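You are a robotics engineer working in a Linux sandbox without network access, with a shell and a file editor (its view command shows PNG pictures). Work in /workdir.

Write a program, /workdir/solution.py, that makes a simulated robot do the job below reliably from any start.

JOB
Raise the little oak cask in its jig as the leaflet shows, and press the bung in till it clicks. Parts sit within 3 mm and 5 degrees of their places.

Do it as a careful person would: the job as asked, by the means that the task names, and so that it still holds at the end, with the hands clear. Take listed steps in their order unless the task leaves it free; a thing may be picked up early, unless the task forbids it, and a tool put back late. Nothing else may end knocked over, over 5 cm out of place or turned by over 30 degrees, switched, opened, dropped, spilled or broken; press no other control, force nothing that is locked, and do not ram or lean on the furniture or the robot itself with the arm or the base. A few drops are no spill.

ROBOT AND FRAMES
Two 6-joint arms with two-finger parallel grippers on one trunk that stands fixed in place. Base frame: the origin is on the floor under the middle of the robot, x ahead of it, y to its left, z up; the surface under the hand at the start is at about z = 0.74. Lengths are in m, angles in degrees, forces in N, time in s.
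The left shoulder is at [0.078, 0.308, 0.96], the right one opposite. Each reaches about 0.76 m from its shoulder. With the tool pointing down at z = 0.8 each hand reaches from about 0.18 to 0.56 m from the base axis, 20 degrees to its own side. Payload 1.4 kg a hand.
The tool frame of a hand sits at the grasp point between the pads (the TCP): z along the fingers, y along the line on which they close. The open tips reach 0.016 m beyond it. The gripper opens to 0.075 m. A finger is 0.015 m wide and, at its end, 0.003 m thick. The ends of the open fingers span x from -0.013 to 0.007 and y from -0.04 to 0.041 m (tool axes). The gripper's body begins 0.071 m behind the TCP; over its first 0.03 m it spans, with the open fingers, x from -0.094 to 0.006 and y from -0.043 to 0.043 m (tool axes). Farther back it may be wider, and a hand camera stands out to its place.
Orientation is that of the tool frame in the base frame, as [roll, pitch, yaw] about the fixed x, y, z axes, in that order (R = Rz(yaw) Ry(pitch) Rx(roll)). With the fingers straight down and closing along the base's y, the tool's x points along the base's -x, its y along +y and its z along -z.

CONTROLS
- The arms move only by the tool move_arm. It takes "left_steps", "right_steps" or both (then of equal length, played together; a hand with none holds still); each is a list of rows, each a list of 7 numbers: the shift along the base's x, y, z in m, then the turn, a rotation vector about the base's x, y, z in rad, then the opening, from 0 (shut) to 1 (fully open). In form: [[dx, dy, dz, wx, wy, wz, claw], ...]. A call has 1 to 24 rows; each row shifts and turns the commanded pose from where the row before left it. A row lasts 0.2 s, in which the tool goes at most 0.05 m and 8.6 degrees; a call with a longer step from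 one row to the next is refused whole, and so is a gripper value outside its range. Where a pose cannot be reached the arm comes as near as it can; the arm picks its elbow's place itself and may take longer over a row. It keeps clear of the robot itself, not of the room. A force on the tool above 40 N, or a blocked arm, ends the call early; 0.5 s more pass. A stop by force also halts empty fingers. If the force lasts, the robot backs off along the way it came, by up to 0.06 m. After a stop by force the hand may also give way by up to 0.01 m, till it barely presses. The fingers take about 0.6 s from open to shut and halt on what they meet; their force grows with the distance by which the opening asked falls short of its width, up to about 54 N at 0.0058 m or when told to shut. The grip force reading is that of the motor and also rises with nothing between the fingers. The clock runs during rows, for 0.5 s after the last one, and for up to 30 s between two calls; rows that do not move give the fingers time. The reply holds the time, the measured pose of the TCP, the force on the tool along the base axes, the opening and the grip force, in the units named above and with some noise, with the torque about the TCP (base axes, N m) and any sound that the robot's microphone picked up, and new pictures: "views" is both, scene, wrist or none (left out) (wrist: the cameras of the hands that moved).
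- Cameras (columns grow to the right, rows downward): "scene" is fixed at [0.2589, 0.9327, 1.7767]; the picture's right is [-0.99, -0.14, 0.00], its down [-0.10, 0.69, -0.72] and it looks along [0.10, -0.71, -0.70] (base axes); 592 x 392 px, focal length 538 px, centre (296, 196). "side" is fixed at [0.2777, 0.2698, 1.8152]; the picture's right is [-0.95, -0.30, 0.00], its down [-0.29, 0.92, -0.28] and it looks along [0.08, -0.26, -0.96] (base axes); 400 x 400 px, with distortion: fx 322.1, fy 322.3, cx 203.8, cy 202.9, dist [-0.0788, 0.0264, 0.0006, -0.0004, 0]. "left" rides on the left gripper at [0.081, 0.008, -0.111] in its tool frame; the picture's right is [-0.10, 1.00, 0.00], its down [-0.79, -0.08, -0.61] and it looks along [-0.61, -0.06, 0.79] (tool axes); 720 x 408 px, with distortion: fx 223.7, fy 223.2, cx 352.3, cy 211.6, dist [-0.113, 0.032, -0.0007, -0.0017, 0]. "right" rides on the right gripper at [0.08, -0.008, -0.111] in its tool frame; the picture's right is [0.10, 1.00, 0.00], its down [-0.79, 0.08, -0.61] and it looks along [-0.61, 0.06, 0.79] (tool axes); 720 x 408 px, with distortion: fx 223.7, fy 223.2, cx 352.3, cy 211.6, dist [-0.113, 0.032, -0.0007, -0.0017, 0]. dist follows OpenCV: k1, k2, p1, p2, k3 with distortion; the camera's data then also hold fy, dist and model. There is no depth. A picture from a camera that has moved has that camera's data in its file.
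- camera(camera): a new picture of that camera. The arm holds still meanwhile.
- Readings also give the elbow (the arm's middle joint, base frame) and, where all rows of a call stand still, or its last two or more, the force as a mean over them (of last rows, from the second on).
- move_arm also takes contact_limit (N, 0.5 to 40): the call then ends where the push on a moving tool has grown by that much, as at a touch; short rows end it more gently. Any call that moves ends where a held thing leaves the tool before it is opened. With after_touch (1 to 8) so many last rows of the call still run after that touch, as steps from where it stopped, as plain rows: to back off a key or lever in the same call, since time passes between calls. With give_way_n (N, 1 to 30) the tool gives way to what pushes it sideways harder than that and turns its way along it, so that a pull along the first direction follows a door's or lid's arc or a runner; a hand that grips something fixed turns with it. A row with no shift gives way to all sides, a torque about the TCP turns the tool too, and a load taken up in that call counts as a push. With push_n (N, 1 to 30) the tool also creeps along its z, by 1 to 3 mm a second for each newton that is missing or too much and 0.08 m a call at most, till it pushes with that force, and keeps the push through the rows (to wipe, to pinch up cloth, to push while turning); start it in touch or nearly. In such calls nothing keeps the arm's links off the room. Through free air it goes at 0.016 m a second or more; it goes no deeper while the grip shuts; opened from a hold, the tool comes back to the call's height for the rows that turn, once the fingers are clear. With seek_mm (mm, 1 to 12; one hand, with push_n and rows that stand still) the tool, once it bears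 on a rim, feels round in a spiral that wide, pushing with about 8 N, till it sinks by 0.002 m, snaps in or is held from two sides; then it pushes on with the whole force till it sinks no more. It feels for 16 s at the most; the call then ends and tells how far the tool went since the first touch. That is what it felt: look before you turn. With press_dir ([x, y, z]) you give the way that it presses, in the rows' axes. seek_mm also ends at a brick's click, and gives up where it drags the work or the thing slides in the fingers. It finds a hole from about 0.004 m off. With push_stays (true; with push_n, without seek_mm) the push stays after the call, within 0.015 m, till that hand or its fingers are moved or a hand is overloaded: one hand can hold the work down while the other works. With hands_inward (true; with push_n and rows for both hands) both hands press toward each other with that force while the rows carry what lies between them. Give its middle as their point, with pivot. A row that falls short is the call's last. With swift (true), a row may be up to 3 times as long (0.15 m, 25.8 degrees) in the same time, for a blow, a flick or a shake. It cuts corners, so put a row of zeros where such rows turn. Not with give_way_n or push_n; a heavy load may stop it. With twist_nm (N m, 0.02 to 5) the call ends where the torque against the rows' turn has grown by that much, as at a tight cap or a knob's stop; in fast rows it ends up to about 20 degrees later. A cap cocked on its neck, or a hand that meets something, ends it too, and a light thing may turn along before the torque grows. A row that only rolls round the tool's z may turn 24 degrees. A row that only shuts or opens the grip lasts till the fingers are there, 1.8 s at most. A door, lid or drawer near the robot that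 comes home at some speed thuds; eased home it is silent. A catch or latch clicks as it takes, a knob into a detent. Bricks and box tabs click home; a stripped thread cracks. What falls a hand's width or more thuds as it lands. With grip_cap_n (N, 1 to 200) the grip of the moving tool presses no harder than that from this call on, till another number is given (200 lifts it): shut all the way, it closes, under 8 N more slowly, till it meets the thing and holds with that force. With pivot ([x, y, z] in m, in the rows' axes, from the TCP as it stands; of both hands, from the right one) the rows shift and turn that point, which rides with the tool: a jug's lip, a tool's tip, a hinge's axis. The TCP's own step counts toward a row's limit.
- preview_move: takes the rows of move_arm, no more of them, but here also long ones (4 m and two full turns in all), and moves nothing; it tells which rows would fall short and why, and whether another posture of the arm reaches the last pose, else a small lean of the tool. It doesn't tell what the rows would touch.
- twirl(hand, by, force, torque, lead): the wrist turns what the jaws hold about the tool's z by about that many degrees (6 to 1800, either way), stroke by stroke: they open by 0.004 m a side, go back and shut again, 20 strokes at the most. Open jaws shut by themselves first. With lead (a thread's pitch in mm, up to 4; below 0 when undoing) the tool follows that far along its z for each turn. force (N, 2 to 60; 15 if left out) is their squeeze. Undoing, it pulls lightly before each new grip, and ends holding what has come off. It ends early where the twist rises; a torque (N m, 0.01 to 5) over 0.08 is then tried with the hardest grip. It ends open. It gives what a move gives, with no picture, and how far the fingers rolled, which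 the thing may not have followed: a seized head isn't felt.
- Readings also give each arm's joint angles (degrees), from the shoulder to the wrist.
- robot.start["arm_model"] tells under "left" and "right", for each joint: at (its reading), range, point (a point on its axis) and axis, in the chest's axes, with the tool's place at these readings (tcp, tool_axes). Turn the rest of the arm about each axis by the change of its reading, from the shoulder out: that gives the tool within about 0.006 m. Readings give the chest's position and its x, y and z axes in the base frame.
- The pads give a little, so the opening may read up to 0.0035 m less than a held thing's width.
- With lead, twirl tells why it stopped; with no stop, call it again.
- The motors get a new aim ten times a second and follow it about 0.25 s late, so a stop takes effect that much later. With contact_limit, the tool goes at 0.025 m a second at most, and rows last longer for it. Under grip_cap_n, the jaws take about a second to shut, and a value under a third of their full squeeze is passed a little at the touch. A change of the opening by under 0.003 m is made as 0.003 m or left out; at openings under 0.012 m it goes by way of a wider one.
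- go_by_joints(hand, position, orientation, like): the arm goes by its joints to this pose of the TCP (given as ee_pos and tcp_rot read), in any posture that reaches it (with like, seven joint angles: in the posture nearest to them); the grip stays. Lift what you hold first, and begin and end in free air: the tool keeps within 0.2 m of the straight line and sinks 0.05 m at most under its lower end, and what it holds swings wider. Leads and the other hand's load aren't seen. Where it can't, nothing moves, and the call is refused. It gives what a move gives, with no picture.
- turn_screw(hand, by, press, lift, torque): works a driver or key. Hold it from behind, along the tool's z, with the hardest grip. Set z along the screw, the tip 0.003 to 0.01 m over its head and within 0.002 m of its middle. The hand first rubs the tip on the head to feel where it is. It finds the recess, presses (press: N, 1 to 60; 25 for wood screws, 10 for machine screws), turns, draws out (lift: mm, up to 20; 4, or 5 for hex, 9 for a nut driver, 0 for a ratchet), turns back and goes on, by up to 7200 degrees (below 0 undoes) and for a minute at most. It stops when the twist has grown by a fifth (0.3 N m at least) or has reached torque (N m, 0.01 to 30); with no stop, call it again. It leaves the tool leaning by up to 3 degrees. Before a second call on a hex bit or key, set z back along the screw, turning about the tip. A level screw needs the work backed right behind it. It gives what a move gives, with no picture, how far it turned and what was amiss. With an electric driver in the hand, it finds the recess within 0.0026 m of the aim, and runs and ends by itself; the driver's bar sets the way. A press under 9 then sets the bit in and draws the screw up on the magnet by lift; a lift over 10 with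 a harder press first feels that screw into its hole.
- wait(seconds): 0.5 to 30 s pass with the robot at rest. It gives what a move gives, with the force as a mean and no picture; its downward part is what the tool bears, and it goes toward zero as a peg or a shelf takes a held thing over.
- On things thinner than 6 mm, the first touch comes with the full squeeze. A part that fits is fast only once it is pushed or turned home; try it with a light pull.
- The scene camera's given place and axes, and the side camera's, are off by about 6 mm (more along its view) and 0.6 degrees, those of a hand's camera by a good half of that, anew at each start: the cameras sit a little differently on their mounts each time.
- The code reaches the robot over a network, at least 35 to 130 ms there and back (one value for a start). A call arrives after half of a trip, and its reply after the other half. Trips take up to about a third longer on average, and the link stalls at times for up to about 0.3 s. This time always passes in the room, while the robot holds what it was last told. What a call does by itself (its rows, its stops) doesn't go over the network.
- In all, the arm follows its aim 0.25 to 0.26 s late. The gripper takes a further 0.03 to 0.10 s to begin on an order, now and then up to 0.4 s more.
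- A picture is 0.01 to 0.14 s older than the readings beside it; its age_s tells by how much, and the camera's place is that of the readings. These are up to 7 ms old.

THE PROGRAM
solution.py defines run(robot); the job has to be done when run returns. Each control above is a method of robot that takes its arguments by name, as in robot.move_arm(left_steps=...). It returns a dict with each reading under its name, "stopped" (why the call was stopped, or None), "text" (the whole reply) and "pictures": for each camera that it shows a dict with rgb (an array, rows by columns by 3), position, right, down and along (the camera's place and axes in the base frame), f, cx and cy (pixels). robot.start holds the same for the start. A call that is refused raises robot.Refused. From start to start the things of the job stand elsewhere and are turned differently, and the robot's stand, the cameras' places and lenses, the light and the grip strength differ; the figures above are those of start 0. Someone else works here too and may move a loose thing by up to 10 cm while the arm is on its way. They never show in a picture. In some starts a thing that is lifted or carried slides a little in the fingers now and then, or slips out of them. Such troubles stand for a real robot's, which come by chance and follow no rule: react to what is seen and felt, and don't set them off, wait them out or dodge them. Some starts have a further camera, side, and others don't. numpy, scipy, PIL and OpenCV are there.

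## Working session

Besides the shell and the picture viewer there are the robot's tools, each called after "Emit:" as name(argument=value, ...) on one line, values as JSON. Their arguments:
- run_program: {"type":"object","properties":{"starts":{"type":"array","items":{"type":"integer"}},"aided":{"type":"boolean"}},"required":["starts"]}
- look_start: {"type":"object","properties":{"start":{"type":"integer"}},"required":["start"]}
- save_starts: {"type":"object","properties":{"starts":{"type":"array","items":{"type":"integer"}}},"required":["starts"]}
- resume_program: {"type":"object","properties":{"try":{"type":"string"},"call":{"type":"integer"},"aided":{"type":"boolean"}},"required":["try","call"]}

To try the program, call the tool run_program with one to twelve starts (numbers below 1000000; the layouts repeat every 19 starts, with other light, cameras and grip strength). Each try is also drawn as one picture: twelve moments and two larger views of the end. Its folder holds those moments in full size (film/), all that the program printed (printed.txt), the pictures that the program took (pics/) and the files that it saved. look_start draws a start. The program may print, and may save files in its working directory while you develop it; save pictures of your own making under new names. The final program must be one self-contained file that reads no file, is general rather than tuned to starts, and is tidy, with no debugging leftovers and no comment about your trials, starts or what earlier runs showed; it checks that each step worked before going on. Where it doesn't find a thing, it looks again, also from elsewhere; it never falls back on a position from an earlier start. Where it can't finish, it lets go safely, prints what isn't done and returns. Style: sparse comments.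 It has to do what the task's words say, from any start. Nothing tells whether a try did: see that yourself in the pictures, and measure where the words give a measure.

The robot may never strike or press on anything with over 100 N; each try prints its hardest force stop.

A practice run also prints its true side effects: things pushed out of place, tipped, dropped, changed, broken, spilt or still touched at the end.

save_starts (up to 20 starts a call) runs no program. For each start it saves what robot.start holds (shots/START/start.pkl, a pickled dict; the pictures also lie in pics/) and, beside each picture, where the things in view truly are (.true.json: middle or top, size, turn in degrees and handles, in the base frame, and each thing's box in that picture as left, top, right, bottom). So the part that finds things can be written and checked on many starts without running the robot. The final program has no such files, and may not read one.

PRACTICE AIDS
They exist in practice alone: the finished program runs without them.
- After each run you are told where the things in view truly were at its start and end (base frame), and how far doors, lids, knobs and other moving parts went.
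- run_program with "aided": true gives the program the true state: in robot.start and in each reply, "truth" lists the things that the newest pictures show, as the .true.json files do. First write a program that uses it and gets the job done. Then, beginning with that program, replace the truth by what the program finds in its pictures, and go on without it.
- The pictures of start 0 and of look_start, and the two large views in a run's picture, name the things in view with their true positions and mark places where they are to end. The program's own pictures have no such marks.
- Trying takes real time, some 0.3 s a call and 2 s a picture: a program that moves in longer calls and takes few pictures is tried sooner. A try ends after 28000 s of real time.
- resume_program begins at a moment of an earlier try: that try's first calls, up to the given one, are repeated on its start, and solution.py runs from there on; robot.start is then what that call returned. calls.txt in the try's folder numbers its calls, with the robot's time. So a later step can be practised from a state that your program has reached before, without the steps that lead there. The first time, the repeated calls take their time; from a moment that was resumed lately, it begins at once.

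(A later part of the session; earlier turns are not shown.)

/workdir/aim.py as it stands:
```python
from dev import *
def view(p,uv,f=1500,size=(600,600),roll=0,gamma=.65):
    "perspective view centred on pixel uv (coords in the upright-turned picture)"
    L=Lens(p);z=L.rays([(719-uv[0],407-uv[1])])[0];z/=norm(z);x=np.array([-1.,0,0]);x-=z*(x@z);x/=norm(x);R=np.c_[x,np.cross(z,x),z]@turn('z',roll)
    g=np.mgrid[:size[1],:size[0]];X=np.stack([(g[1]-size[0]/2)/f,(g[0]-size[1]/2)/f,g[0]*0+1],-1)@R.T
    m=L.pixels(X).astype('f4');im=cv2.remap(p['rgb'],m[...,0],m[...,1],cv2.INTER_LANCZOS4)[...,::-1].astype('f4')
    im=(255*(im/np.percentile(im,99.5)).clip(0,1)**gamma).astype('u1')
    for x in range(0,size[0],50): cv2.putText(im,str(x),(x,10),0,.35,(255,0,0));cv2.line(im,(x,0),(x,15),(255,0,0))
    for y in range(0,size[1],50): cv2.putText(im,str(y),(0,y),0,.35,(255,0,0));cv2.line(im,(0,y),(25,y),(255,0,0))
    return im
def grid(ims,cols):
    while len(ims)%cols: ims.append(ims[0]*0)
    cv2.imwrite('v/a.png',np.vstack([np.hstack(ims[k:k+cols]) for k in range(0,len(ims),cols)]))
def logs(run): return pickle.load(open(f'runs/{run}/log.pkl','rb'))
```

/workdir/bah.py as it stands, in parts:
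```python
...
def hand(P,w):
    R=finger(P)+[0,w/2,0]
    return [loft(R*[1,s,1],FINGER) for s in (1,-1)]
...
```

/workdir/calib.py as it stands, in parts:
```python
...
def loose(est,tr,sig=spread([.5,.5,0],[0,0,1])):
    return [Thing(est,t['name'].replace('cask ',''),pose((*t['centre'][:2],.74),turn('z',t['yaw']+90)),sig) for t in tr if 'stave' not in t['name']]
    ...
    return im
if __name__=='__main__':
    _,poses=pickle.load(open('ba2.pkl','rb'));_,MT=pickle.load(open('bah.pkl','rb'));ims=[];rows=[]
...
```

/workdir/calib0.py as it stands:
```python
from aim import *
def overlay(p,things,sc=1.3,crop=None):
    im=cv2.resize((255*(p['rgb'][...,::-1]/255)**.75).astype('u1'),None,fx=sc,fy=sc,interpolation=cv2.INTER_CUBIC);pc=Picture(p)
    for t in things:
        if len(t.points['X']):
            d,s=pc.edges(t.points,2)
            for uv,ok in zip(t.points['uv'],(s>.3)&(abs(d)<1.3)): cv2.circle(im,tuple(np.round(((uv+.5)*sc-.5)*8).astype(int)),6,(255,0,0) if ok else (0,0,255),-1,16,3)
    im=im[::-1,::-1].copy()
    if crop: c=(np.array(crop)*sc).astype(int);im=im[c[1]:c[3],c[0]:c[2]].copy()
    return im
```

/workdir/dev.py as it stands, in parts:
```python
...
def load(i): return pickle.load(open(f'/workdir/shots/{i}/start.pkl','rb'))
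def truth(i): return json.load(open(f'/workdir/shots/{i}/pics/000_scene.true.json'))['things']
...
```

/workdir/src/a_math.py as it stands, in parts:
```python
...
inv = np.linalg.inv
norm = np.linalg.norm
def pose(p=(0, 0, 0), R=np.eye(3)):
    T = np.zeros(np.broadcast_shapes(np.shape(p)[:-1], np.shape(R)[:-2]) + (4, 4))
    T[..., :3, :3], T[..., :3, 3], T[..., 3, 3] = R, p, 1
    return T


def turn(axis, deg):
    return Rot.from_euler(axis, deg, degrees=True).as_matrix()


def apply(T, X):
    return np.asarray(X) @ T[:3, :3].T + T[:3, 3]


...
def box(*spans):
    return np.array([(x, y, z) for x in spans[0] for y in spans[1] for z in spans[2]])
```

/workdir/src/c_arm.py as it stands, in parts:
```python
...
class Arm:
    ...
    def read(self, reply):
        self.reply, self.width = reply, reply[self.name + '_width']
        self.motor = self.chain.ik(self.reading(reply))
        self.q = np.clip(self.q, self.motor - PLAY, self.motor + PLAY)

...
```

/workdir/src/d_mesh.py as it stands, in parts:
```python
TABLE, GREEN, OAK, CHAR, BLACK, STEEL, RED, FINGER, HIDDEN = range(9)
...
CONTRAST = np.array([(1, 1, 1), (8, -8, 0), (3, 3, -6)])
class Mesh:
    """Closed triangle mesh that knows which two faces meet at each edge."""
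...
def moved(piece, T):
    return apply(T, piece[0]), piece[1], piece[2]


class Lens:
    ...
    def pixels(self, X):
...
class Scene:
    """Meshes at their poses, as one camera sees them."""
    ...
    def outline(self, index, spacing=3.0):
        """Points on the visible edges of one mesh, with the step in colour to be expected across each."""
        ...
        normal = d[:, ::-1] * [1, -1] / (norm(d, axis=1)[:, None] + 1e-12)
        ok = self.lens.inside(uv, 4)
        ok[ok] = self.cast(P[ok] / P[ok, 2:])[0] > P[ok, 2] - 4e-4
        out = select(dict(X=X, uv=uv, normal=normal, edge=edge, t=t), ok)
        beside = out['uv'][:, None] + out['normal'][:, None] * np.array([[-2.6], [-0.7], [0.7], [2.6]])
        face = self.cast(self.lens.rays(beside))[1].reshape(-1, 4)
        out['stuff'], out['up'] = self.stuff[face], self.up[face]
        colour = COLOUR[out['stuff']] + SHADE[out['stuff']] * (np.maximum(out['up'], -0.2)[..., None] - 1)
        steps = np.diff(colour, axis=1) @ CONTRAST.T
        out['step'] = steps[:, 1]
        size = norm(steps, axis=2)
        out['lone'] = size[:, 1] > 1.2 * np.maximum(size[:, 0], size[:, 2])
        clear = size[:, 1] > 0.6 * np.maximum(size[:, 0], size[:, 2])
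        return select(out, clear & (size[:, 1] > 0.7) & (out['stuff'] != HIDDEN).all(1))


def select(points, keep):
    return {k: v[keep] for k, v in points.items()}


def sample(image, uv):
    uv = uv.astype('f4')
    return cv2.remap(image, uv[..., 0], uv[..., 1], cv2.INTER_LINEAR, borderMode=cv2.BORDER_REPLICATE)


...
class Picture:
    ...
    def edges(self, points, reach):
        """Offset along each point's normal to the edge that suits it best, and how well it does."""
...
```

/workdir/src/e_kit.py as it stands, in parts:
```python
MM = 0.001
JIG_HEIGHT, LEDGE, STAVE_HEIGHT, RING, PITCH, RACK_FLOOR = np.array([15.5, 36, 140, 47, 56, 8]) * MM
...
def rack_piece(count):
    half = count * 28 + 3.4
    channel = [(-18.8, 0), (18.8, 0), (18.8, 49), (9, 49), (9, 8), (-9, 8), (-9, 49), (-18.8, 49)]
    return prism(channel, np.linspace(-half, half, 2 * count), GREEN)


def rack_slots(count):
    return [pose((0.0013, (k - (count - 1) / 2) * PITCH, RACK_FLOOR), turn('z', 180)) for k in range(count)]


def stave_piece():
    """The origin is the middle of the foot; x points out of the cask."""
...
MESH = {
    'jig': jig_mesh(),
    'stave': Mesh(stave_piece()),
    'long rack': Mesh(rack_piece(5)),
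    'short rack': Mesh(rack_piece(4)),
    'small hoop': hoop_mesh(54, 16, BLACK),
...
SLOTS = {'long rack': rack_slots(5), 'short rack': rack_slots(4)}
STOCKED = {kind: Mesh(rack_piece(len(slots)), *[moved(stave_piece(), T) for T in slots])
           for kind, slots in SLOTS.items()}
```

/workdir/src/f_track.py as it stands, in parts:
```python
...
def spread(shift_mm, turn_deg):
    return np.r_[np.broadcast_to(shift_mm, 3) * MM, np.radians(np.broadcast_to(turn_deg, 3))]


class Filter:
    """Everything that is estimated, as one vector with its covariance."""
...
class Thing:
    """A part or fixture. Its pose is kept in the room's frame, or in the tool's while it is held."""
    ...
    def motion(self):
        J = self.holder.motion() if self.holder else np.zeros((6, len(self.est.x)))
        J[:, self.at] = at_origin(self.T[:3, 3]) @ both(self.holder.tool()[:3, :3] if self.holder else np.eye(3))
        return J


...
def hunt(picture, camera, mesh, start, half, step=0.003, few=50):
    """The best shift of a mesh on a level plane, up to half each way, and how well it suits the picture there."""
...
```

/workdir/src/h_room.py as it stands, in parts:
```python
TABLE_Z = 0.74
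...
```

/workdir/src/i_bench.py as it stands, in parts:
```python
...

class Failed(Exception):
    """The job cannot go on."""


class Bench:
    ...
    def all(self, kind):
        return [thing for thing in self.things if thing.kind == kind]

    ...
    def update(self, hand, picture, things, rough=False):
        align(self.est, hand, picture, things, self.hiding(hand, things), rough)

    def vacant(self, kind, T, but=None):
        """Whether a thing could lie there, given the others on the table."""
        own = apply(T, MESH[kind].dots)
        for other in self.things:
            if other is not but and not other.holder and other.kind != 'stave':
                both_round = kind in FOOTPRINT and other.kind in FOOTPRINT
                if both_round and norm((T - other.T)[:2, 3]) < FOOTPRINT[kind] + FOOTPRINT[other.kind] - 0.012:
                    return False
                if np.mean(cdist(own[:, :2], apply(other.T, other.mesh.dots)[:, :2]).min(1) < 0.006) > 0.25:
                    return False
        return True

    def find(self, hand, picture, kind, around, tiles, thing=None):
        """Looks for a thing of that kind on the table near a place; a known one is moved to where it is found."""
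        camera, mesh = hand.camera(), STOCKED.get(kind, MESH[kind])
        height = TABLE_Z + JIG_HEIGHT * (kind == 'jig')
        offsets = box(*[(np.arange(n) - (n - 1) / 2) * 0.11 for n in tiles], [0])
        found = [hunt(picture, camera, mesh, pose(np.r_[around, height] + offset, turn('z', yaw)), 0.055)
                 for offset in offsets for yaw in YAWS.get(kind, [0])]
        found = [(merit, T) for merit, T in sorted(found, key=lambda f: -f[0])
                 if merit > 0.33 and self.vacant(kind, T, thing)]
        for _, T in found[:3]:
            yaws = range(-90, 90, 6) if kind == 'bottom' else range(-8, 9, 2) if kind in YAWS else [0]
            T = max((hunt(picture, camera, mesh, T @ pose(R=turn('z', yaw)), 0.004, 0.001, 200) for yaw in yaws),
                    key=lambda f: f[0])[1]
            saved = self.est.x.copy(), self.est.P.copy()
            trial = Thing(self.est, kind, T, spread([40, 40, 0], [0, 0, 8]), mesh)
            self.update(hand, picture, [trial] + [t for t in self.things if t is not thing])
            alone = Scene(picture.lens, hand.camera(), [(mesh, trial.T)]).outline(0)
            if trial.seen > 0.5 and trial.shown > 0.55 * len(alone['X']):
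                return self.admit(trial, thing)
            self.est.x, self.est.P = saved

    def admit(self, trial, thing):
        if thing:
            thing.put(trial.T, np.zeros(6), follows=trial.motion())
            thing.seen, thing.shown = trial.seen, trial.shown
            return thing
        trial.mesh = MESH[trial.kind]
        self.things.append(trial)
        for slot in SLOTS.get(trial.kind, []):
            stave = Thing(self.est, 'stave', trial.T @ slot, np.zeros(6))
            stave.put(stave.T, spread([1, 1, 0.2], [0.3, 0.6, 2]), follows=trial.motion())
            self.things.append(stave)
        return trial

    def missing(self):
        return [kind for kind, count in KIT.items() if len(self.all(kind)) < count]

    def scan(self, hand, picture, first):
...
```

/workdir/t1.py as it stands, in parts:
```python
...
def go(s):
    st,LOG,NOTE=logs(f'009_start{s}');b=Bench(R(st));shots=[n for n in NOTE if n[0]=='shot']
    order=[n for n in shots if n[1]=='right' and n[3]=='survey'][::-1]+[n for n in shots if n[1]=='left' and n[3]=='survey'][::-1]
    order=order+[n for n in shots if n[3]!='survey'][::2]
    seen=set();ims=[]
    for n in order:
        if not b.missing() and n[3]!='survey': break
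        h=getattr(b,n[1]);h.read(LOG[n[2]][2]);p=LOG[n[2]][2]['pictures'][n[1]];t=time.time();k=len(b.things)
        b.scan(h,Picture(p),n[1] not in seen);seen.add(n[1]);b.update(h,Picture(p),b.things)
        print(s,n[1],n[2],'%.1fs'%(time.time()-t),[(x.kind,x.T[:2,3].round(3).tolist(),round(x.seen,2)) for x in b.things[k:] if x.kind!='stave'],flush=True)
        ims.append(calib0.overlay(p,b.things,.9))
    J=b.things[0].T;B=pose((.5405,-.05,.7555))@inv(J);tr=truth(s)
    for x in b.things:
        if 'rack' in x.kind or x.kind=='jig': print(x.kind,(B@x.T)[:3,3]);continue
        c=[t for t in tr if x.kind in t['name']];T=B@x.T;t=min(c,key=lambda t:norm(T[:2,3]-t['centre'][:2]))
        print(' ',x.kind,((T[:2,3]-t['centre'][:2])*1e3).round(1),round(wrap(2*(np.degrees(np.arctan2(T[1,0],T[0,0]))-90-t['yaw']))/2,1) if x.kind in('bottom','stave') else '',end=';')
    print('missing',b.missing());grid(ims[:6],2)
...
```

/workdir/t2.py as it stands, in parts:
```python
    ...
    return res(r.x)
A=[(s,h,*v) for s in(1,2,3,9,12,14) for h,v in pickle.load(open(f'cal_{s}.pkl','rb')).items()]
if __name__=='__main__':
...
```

View /workdir/v/a.png

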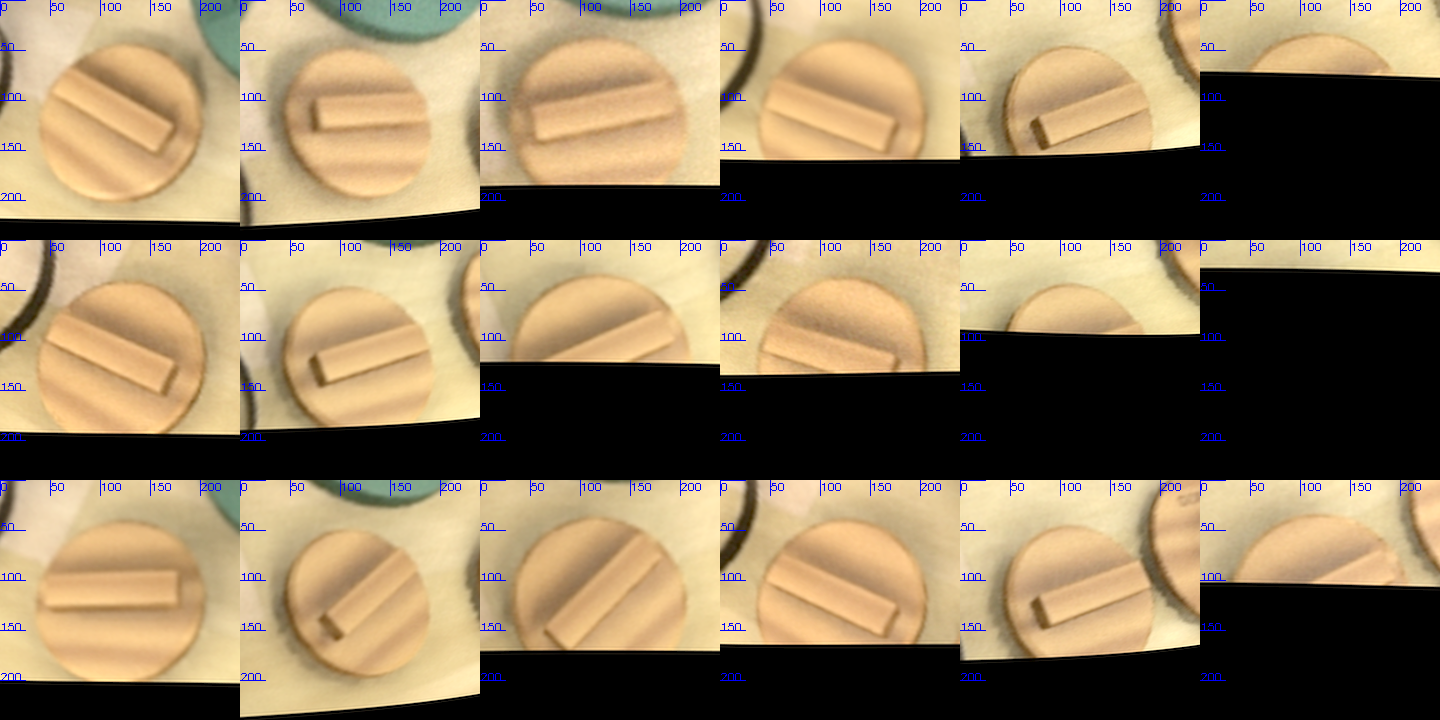

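```bash
cd /workdir && python3 - <<'E'
s=open('src/i_bench.py').read()
a=s.index('    def find');b=s.index('    def missing')
s=s[:a]+'''    def find(self, hand, picture, kind, around, tiles, thing=None):
        """Looks for a thing of that kind on the table near a place; a known one is moved to where it is found."""
        camera, mesh = hand.camera(), STOCKED if kind == 'rack' else MESH[kind]
        height = TABLE_Z + JIG_HEIGHT * (kind == 'jig')
        offsets = box(*[(np.arange(n) - (n - 1) / 2) * 0.11 for n in tiles], [0])
        found = [hunt(picture, camera, mesh, pose(np.r_[around, height] + offset, turn('z', yaw)), 0.055)
                 for offset in offsets for yaw in YAWS.get(kind, [0])]
        found = [T for merit, T in sorted(found, key=lambda f: -f[0]) if merit > 0.33 and self.vacant(mesh, T, thing)]
        for T in found[:3]:
            yaws = range(-8, 9, 2) if kind in YAWS else [rib_turn(picture, camera, T) if kind == 'bottom' else 0]
            T = max((hunt(picture, camera, mesh, T @ pose(R=turn('z', yaw)), 0.004, 0.001, 200) for yaw in yaws),
                    key=lambda f: f[0])[1]
            options = [('long rack', PITCH / 2), ('long rack', -PITCH / 2), ('short rack', 0)]
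            for name, shift in options if kind == 'rack' else [(kind, 0)]:
                saved = self.est.x.copy(), self.est.P.copy()
                new = self.suppose(name, T @ pose((0, shift, 0)))
                self.update(hand, picture, new + [t for t in self.things if t is not thing])
                in_view = all(in_sight(picture, hand.camera(), t) for t in new)
                if in_view and min(t.seen for t in new) > 0.45:
                    if thing:
                        thing.put(new[0].T, np.zeros(6), follows=new[0].motion())
                    else:
                        self.things += new
                    return True
                self.est.x, self.est.P = saved
                if not in_view:
                    break
        return False

    def suppose(self, kind, T):
        things = [Thing(self.est, kind, T, spread([40, 40, 0], [0, 0, 5]))]
        for slot in SLOTS.get(kind, []):
            things.append(Thing(self.est, 'stave', T @ slot, np.zeros(6)))
            things[-1].put(T @ slot, spread([1, 1, 0.2], [0.3, 0.6, 2]), follows=things[0].motion())
        return things

'''+s[b:]
a=s.index('    def vacant');b=s.index('    def find')
s=s[:a]+'''    def vacant(self, mesh, T, but=None):
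        """Whether a thing could lie there, given the others on the table."""
        own = ConvexHull(apply(T, mesh.dots)[:, :2])
        for other in self.things:
            if other is not but and not other.holder:
                inside = (apply(other.T, other.mesh.dots)[:, :2] @ own.equations[:, :2].T + own.equations[:, 2]).max(1)
                if inside.min() < -0.012 or norm((other.T - T)[:2, 3]) < 0.04:
                    return False
        return True

'''+s[b:]
s=s.replace("if len(self.all(kind)) < count]","if sum(kind in t.kind for t in self.things) < count]")
a=s.index('class Failed')
s='''KIT = {'jig': 1, 'rack': 2, 'head': 1, 'bottom': 1, 'small hoop': 2, 'large hoop': 2, 'bung': 1}
YAWS = {'jig': range(-40, 50, 20), 'rack': (-3, 0, 3)}


def rib_turn(picture, camera, T):
    """The turn that lines the bottom up with the way its rib and grain run in the picture."""
    span = np.arange(-27, 28) * MM
    X = box(span, span, [0.026]).reshape(len(span), len(span), 3)
    gx, gy = np.gradient(sample(picture.tone, picture.lens.pixels(apply(inv(camera) @ T, X)))[..., 0])
    return np.angle(((gx + 1j * gy) ** 2)[norm(X[..., :2], axis=2) < 0.027].sum(), deg=True) / 2


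def in_sight(picture, camera, thing):
    """Whether the thing lies in the picture and shows a fair part of its outline."""
    inside = picture.lens.inside(picture.lens.pixels(apply(inv(camera) @ thing.T, thing.mesh.dots)), 2)
    alone = Scene(picture.lens, camera, [(thing.mesh, thing.T)]).outline(0)
    return inside.mean() > 0.8 and thing.shown > max(0.4 * len(alone['X']), 10)


'''+s[a:]
open('src/i_bench.py','w').write(s)
s=open('src/e_kit.py').read()
s=s[:s.index('STOCKED')]+"STOCKED = Mesh(rack_piece(4), *[moved(stave_piece(), T) for T in rack_slots(4)])\n"
open('src/e_kit.py','w').write(s)
E
export OMP_NUM_THREADS=1; (python3 t1.py 1 2 3 > c1.txt 2>&1 &  python3 t1.py 9 12 14 > c2.txt 2>&1; wait); cat c1.txt c2.txt | grep -v '\[\]$' | sed 's/np.float64//g'
```

```text
1 right 7 4.8s [('jig', [0.54, -0.05], (0.75)), ('bottom', [0.419, 0.021], (0.73))]
1 right 3 5.5s [('short rack', [0.509, -0.275], (0.8)), ('bung', [0.507, -0.46], (0.93))]
1 left 59 5.2s [('long rack', [0.51, 0.203], (0.67)), ('head', [0.375, -0.11], (0.78))]
1 right 9 1.9s [('small hoop', [0.398, 0.141], (0.98))]
1 right 41 4.9s [('large hoop', [0.403, -0.264], (0.6))]
1 right 45 3.6s [('small hoop', [0.406, -0.414], (0.81))]
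1 left 89 1.7s [('large hoop', [0.386, 0.281], (0.46))]
jig [ 0.54  -0.05   0.755]
  bottom [-0.5  0.5] -0.0;short rack [ 0.51  -0.276  0.74 ]
  stave [ 2.4 -0. ] 0.5;  stave [ 2.6 -0.3] 0.0;  stave [ 2.8 -0.3] 0.3;  stave [2.3 0.2] -0.2;  bung [-0.2  0.6] ;long rack [0.509 0.204 0.74 ]
2 right 7 4.3s [('jig', [0.534, -0.046], (0.81))]
2 right 5 7.1s [('short rack', [0.504, -0.273], (0.89))]
2 right 3 3.9s [('bung', [0.481, -0.409], (0.9))]
2 left 59 5.5s [('head', [0.397, -0.109], (0.88))]
2 left 57 7.8s [('long rack', [0.508, 0.206], (0.82))]
2 right 13 1.8s [('bottom', [0.376, 0.026], (0.76))]
2 right 25 1.4s [('small hoop', [0.387, 0.144], (0.99))]
2 right 41 2.2s [('small hoop', [0.377, -0.413], (0.8))]
jig [ 0.54  -0.05   0.755]
short rack [ 0.51  -0.276  0.74 ]
  stave [ 2.5 -0.4] 0.0;  stave [2.3 0.1] -0.2;  stave [2.4 0.1] -0.2;  stave [2.5 0.1] -0.0;  bung [-0.1  0.1] ;  head [-0.3  0.2] ;long rack [0.509 0.204 0.74 ]
  stave [ 2.4 -0.1] 0.1;  stave [ 2.1 -0. ] -0.1;  stave [2.4 0.1] -0.3;  stave [ 1.9 -0.1] 0.3;  stave [ 1.9 -0.4] 0.6;  bottom [-1.1 -1.2] 0.0;  small hoop [-1.3 -0.4] ;  small hoop [-0.1 -0.8] ;missing ['large hoop']
3 right 7 3.0s [('jig', [0.539, -0.055], (0.85)), ('bottom', [0.405, 0.035], (0.76))]
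3 right 5 4.8s [('short rack', [0.505, -0.275], (0.88))]
3 right 3 3.2s [('bung', [0.583, -0.473], (0.93))]
3 left 59 4.3s [('head', [0.398, -0.101], (0.85))]
3 left 57 6.8s [('long rack', [0.51, 0.201], (0.83))]
3 right 37 2.7s [('large hoop', [0.378, -0.251], (0.53))]
3 right 41 2.1s [('small hoop', [0.377, -0.394], (0.98))]
3 left 93 2.8s [('small hoop', [0.408, 0.143], (0.78)), ('large hoop', [0.42, 0.333], (0.49))]
jig [ 0.54  -0.05   0.755]
  bottom [-0.9 -0.1] 0.3;short rack [ 0.51  -0.276  0.74 ]
  stave [2.7 0.5] -0.1;  stave [2.5 0.4] -0.1;  stave [2.5 0.4] 0.0;  stave [2.2 0.3] -0.4;  bung [-1.4  2. ] ;  head [-0.9  0.4] ;long rack [0.509 0.204 0.74 ]
9 right 7 3.7s [('jig', [0.533, -0.041], (0.85))]
9 right 5 5.2s [('short rack', [0.503, -0.269], (0.91)), ('head', [0.416, -0.114], (0.84))]
9 right 3 4.6s [('bung', [0.484, -0.456], (0.93))]
9 left 58 5.7s [('long rack', [0.517, 0.202], (0.86))]
9 right 9 3.2s [('large hoop', [0.414, -0.259], (0.56))]
9 right 13 2.5s [('bottom', [0.378, 0.018], (0.93))]
9 right 45 4.0s [('small hoop', [0.382, -0.44], (0.9))]
9 left 98 2.4s [('large hoop', [0.409, 0.315], (0.52))]
jig [ 0.54  -0.05   0.755]
short rack [ 0.51  -0.276  0.74 ]
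  stave [2.8 0.3] 0.3;  stave [2.6 0.3] 0.0;  stave [2.5 0.2] 0.1;  stave [2.3 0.4] 0.1;  head [-0.7  0.5] ;  bung [0.1 1.7] ;long rack [0.509 0.204 0.74 ]
  stave [2.2 0.1] 0.8;  stave [2.1 0.2] -0.1;  stave [2.1 0.3] -0.2;  stave [2.4 0.3] 0.2;  stave [2.5 0.4] 0.7;  large hoop [-0.4  0.3] ;  bottom [-0.6 -0.6] 1.0;  small hoop [-0.1  0.7] ;  large hoop [-1.1 -0.5] ;missing ['small hoop']
12 right 7 4.8s [('jig', [0.537, -0.05], (0.79)), ('bottom', [0.403, 0.011], (0.84))]
12 right 5 6.5s [('short rack', [0.505, -0.276], (0.89))]
12 right 3 4.8s [('bung', [0.588, -0.441], (0.97))]
12 left 60 5.1s [('long rack', [0.504, 0.205], (0.87)), ('head', [0.377, -0.121], (0.84))]
12 right 33 2.6s [('small hoop', [0.418, 0.154], (0.98))]
12 right 37 2.1s [('large hoop', [0.388, -0.259], (0.55))]
jig [ 0.54  -0.05   0.755]
  bottom [-0.4  0.5] -0.5;short rack [ 0.51  -0.276  0.74 ]
  stave [2.7 0. ] 0.9;  stave [2.4 0.2] 0.4;  stave [2.2 0. ] 0.5;  stave [2.6 0.1] -0.1;  bung [-2.1  1.2] ;long rack [0.509 0.204 0.74 ]
  stave [ 2.2 -0. ] 0.8;  stave [2.1 0.2] 0.1;  stave [1.8 0.1] -0.4;  stave [ 1.9 -0.1] 0.4;  stave [ 1.8 -0.3] 0.7;  head [-0.5  0.9] ;  small hoop [-1.2 -0.3] ;  large hoop [-0.3 -0.1] ;missing ['small hoop', 'large hoop']
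14 right 7 4.4s [('jig', [0.539, -0.058], (0.81))]
14 right 5 6.5s [('short rack', [0.506, -0.279], (0.91))]
14 right 3 5.3s [('bung', [0.511, -0.448], (0.95))]
14 left 59 4.5s [('head', [0.383, -0.094], (0.85))]
14 left 57 4.8s [('long rack', [0.506, 0.203], (0.83)), ('bottom', [0.379, 0.017], (0.83))]
14 right 41 2.9s [('large hoop', [0.39, -0.261], (0.58))]
14 left 89 3.1s [('small hoop', [0.386, 0.142], (0.58))]
jig [ 0.54  -0.05   0.755]
short rack [ 0.51  -0.276  0.74 ]
  stave [2.5 0.1] 0.6;  stave [2.2 0.3] -0.2;  stave [ 2.4 -0. ] -0.1;  stave [2.4 0. ] 0.0;  bung [-1.1  1.4] ;  head [-0.3  0.6] ;long rack [0.509 0.204 0.74 ]
  stave [ 2.2 -0.1] 0.7;  stave [ 2.2 -0.2] 0.0;  stave [ 2.1 -0.2] -0.1;  stave [ 2.1 -0.3] 0.6;  stave [ 2.1 -0.3] 0.6;  bottom [-0.8 -0.4] -0.3;  large hoop [-1.   0.4] ;  small hoop [-0.9  0.1] ;missing ['small hoop', 'large hoop']
```

```bash
cd /workdir && cat > t3.py <<'E'
from calib import *
def zoomed(p,cam,th,at,f=1000,size=(480,400),draw=True):
    pc=Picture(p);L=pc.lens;z=apply(inv(cam),at);z/=norm(z);x=np.cross(z,cam[2,:3]);x/=norm(x);R=np.c_[x,np.cross(z,x),z]
    g=np.mgrid[:size[1],:size[0]];X=np.stack([(g[1]-size[0]/2)/f,(g[0]-size[1]/2)/f,g[0]*0+1],-1)@R.T
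    m=L.pixels(X).astype('f4');im=cv2.remap(p['rgb'],m[...,0],m[...,1],cv2.INTER_LANCZOS4)[...,::-1].astype('f4');im=(255*(im/np.percentile(im,99.5)).clip(0,1)**.8).astype('u1')
    sc=Scene(L,cam,[(t.mesh,t.T) for t in th])
    for i,t in enumerate(th):
        if not draw or getattr(t,'kind','')=='fingers': continue
        o=sc.outline(i)
        if len(o['X']):
            d,s=pc.edges(o,2);P=apply(inv(cam)@t.T,o['X'])@R;uv=P[:,:2]/P[:,2:]*f+np.array(size)/2
            for u,ok in zip(uv,(s>.3)&(abs(d)<1.3)):
                if abs(u).max()<2000: cv2.circle(im,tuple(np.round(u*8).astype(int)),9,(255,0,0) if ok else (0,0,255),-1,16,3)
    return im
if __name__=='__main__':
  ims=[]
  for s,h,k in [(3,'right',17),(14,'right',19),(9,'left',21),(1,'left',17),(2,'right',19),(12,'right',17)]:
    st,LOG,NOTE=logs(f'009_start{s}');C=pickle.load(open(f'cal_{s}.pkl','rb'));n=[n for n in NOTE if n[0]=='shot' and n[1]==h][k];p=LOG[n[2]][2]['pictures'][h];cam=C[h][2][k]['T']
    th=[t for t in loose(Filter(),truth(s)) if t.kind=='large hoop'];t=min(th,key=lambda t:norm(t.T[:3,3]-cam[:3,3]));ims.append(zoomed(p,cam,[t],t.T[:3,3]))
  grid(ims,3)
E
cp t3.py zv.py; python3 zv.py
```

```text
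(no output)
```

View /workdir/v/a.png

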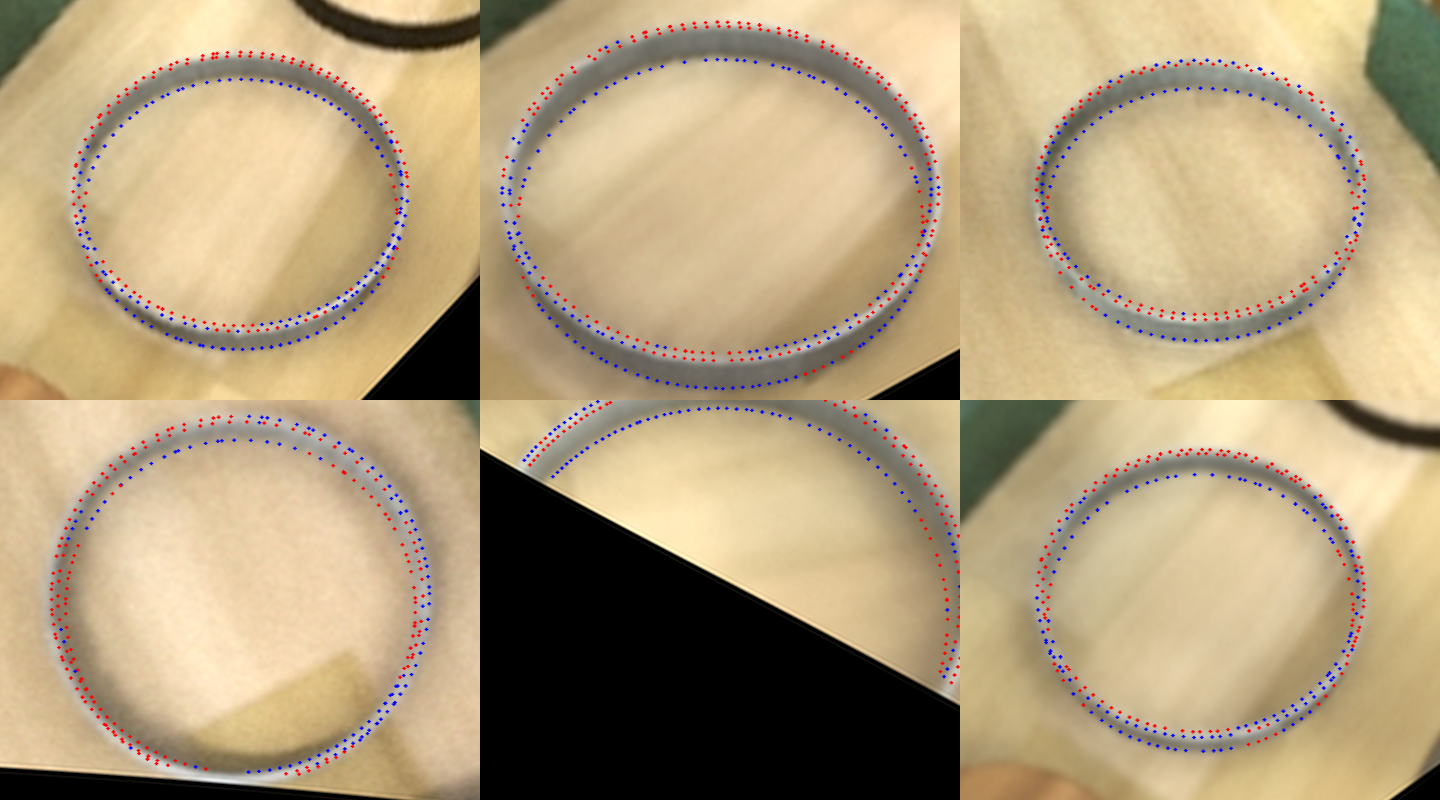

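```bash
cd /workdir && python3 - <<'E'
s=open('src/d_mesh.py').read()
a=s.index("        steps = np.diff(colour");b=s.index("def select")
s=s[:a]+'''        whole = np.einsum('k,nkc->nc', [-0.8, -0.2, 0.2, 0.8], colour)
        share = np.einsum('nkc,nc->nk', np.diff(colour, axis=1), whole)
        rival = np.abs(share[:, ::2]).max(1)
        out['step'], out['lone'] = whole @ CONTRAST.T, share[:, 1] > 2 * rival
        clear = (share[:, 1] > 0.8 * rival) & (norm(out['step'], axis=1) > 0.7)
        return select(out, clear & (out['stuff'] != HIDDEN).all(1))


'''+s[b:]
open('src/d_mesh.py','w').write(s)
E
python3 zv.py; export OMP_NUM_THREADS=1; (python3 t1.py 1 2 > c1.txt 2>&1 &  python3 t1.py 12 14 > c2.txt 2>&1; wait); cat c1.txt c2.txt | grep -v '\[\]$' | sed 's/np.float64//g' | grep hoop | cut -c1-420
```

```text
1 right 9 1.5s [('small hoop', [0.397, 0.141], (1.0))]
1 right 41 3.7s [('large hoop', [0.402, -0.264], (0.84))]
1 right 45 2.9s [('small hoop', [0.406, -0.413], (0.85))]
1 left 89 1.3s [('large hoop', [0.385, 0.281], (0.62))]
2 right 25 2.1s [('small hoop', [0.387, 0.143], (0.94))]
2 right 41 2.5s [('small hoop', [0.377, -0.413], (0.8))]
  stave [ 2.4 -0.1] 0.2;  stave [ 2.1 -0.1] -0.1;  stave [2.1 0. ] -0.3;  stave [ 1.9 -0.1] 0.2;  stave [ 1.9 -0.4] 0.6;  bottom [-1.1 -1.2] 0.1;  small hoop [-1.3 -0.9] ;  small hoop [-0.  -0.9] ;missing ['large hoop']
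12 right 33 2.3s [('large hoop', [0.419, 0.151], (0.51))]
12 right 37 2.0s [('large hoop', [0.388, -0.259], (0.87))]
  stave [2.2 0. ] 0.8;  stave [2.1 0.2] 0.1;  stave [2.  0.1] -0.2;  stave [ 1.9 -0. ] 0.4;  stave [ 1.9 -0.2] 0.7;  head [-0.6  0.9] ;  large hoop [  39.5 -140.8] ;  large hoop [-0.3  0.1] ;missing ['small hoop']
14 right 41 2.7s [('large hoop', [0.39, -0.261], (0.95))]
14 left 89 2.8s [('small hoop', [0.386, 0.142], (0.59))]
  stave [ 2.3 -0.1] 0.8;  stave [ 2.2 -0.2] 0.0;  stave [ 2.1 -0.2] -0.1;  stave [ 2.1 -0.4] 0.7;  stave [ 2.2 -0.4] 0.5;  bottom [-0.8 -0.4] -0.2;  large hoop [-0.9  0.6] ;  small hoop [-0.9  0.1] ;missing ['small hoop', 'large hoop']
```

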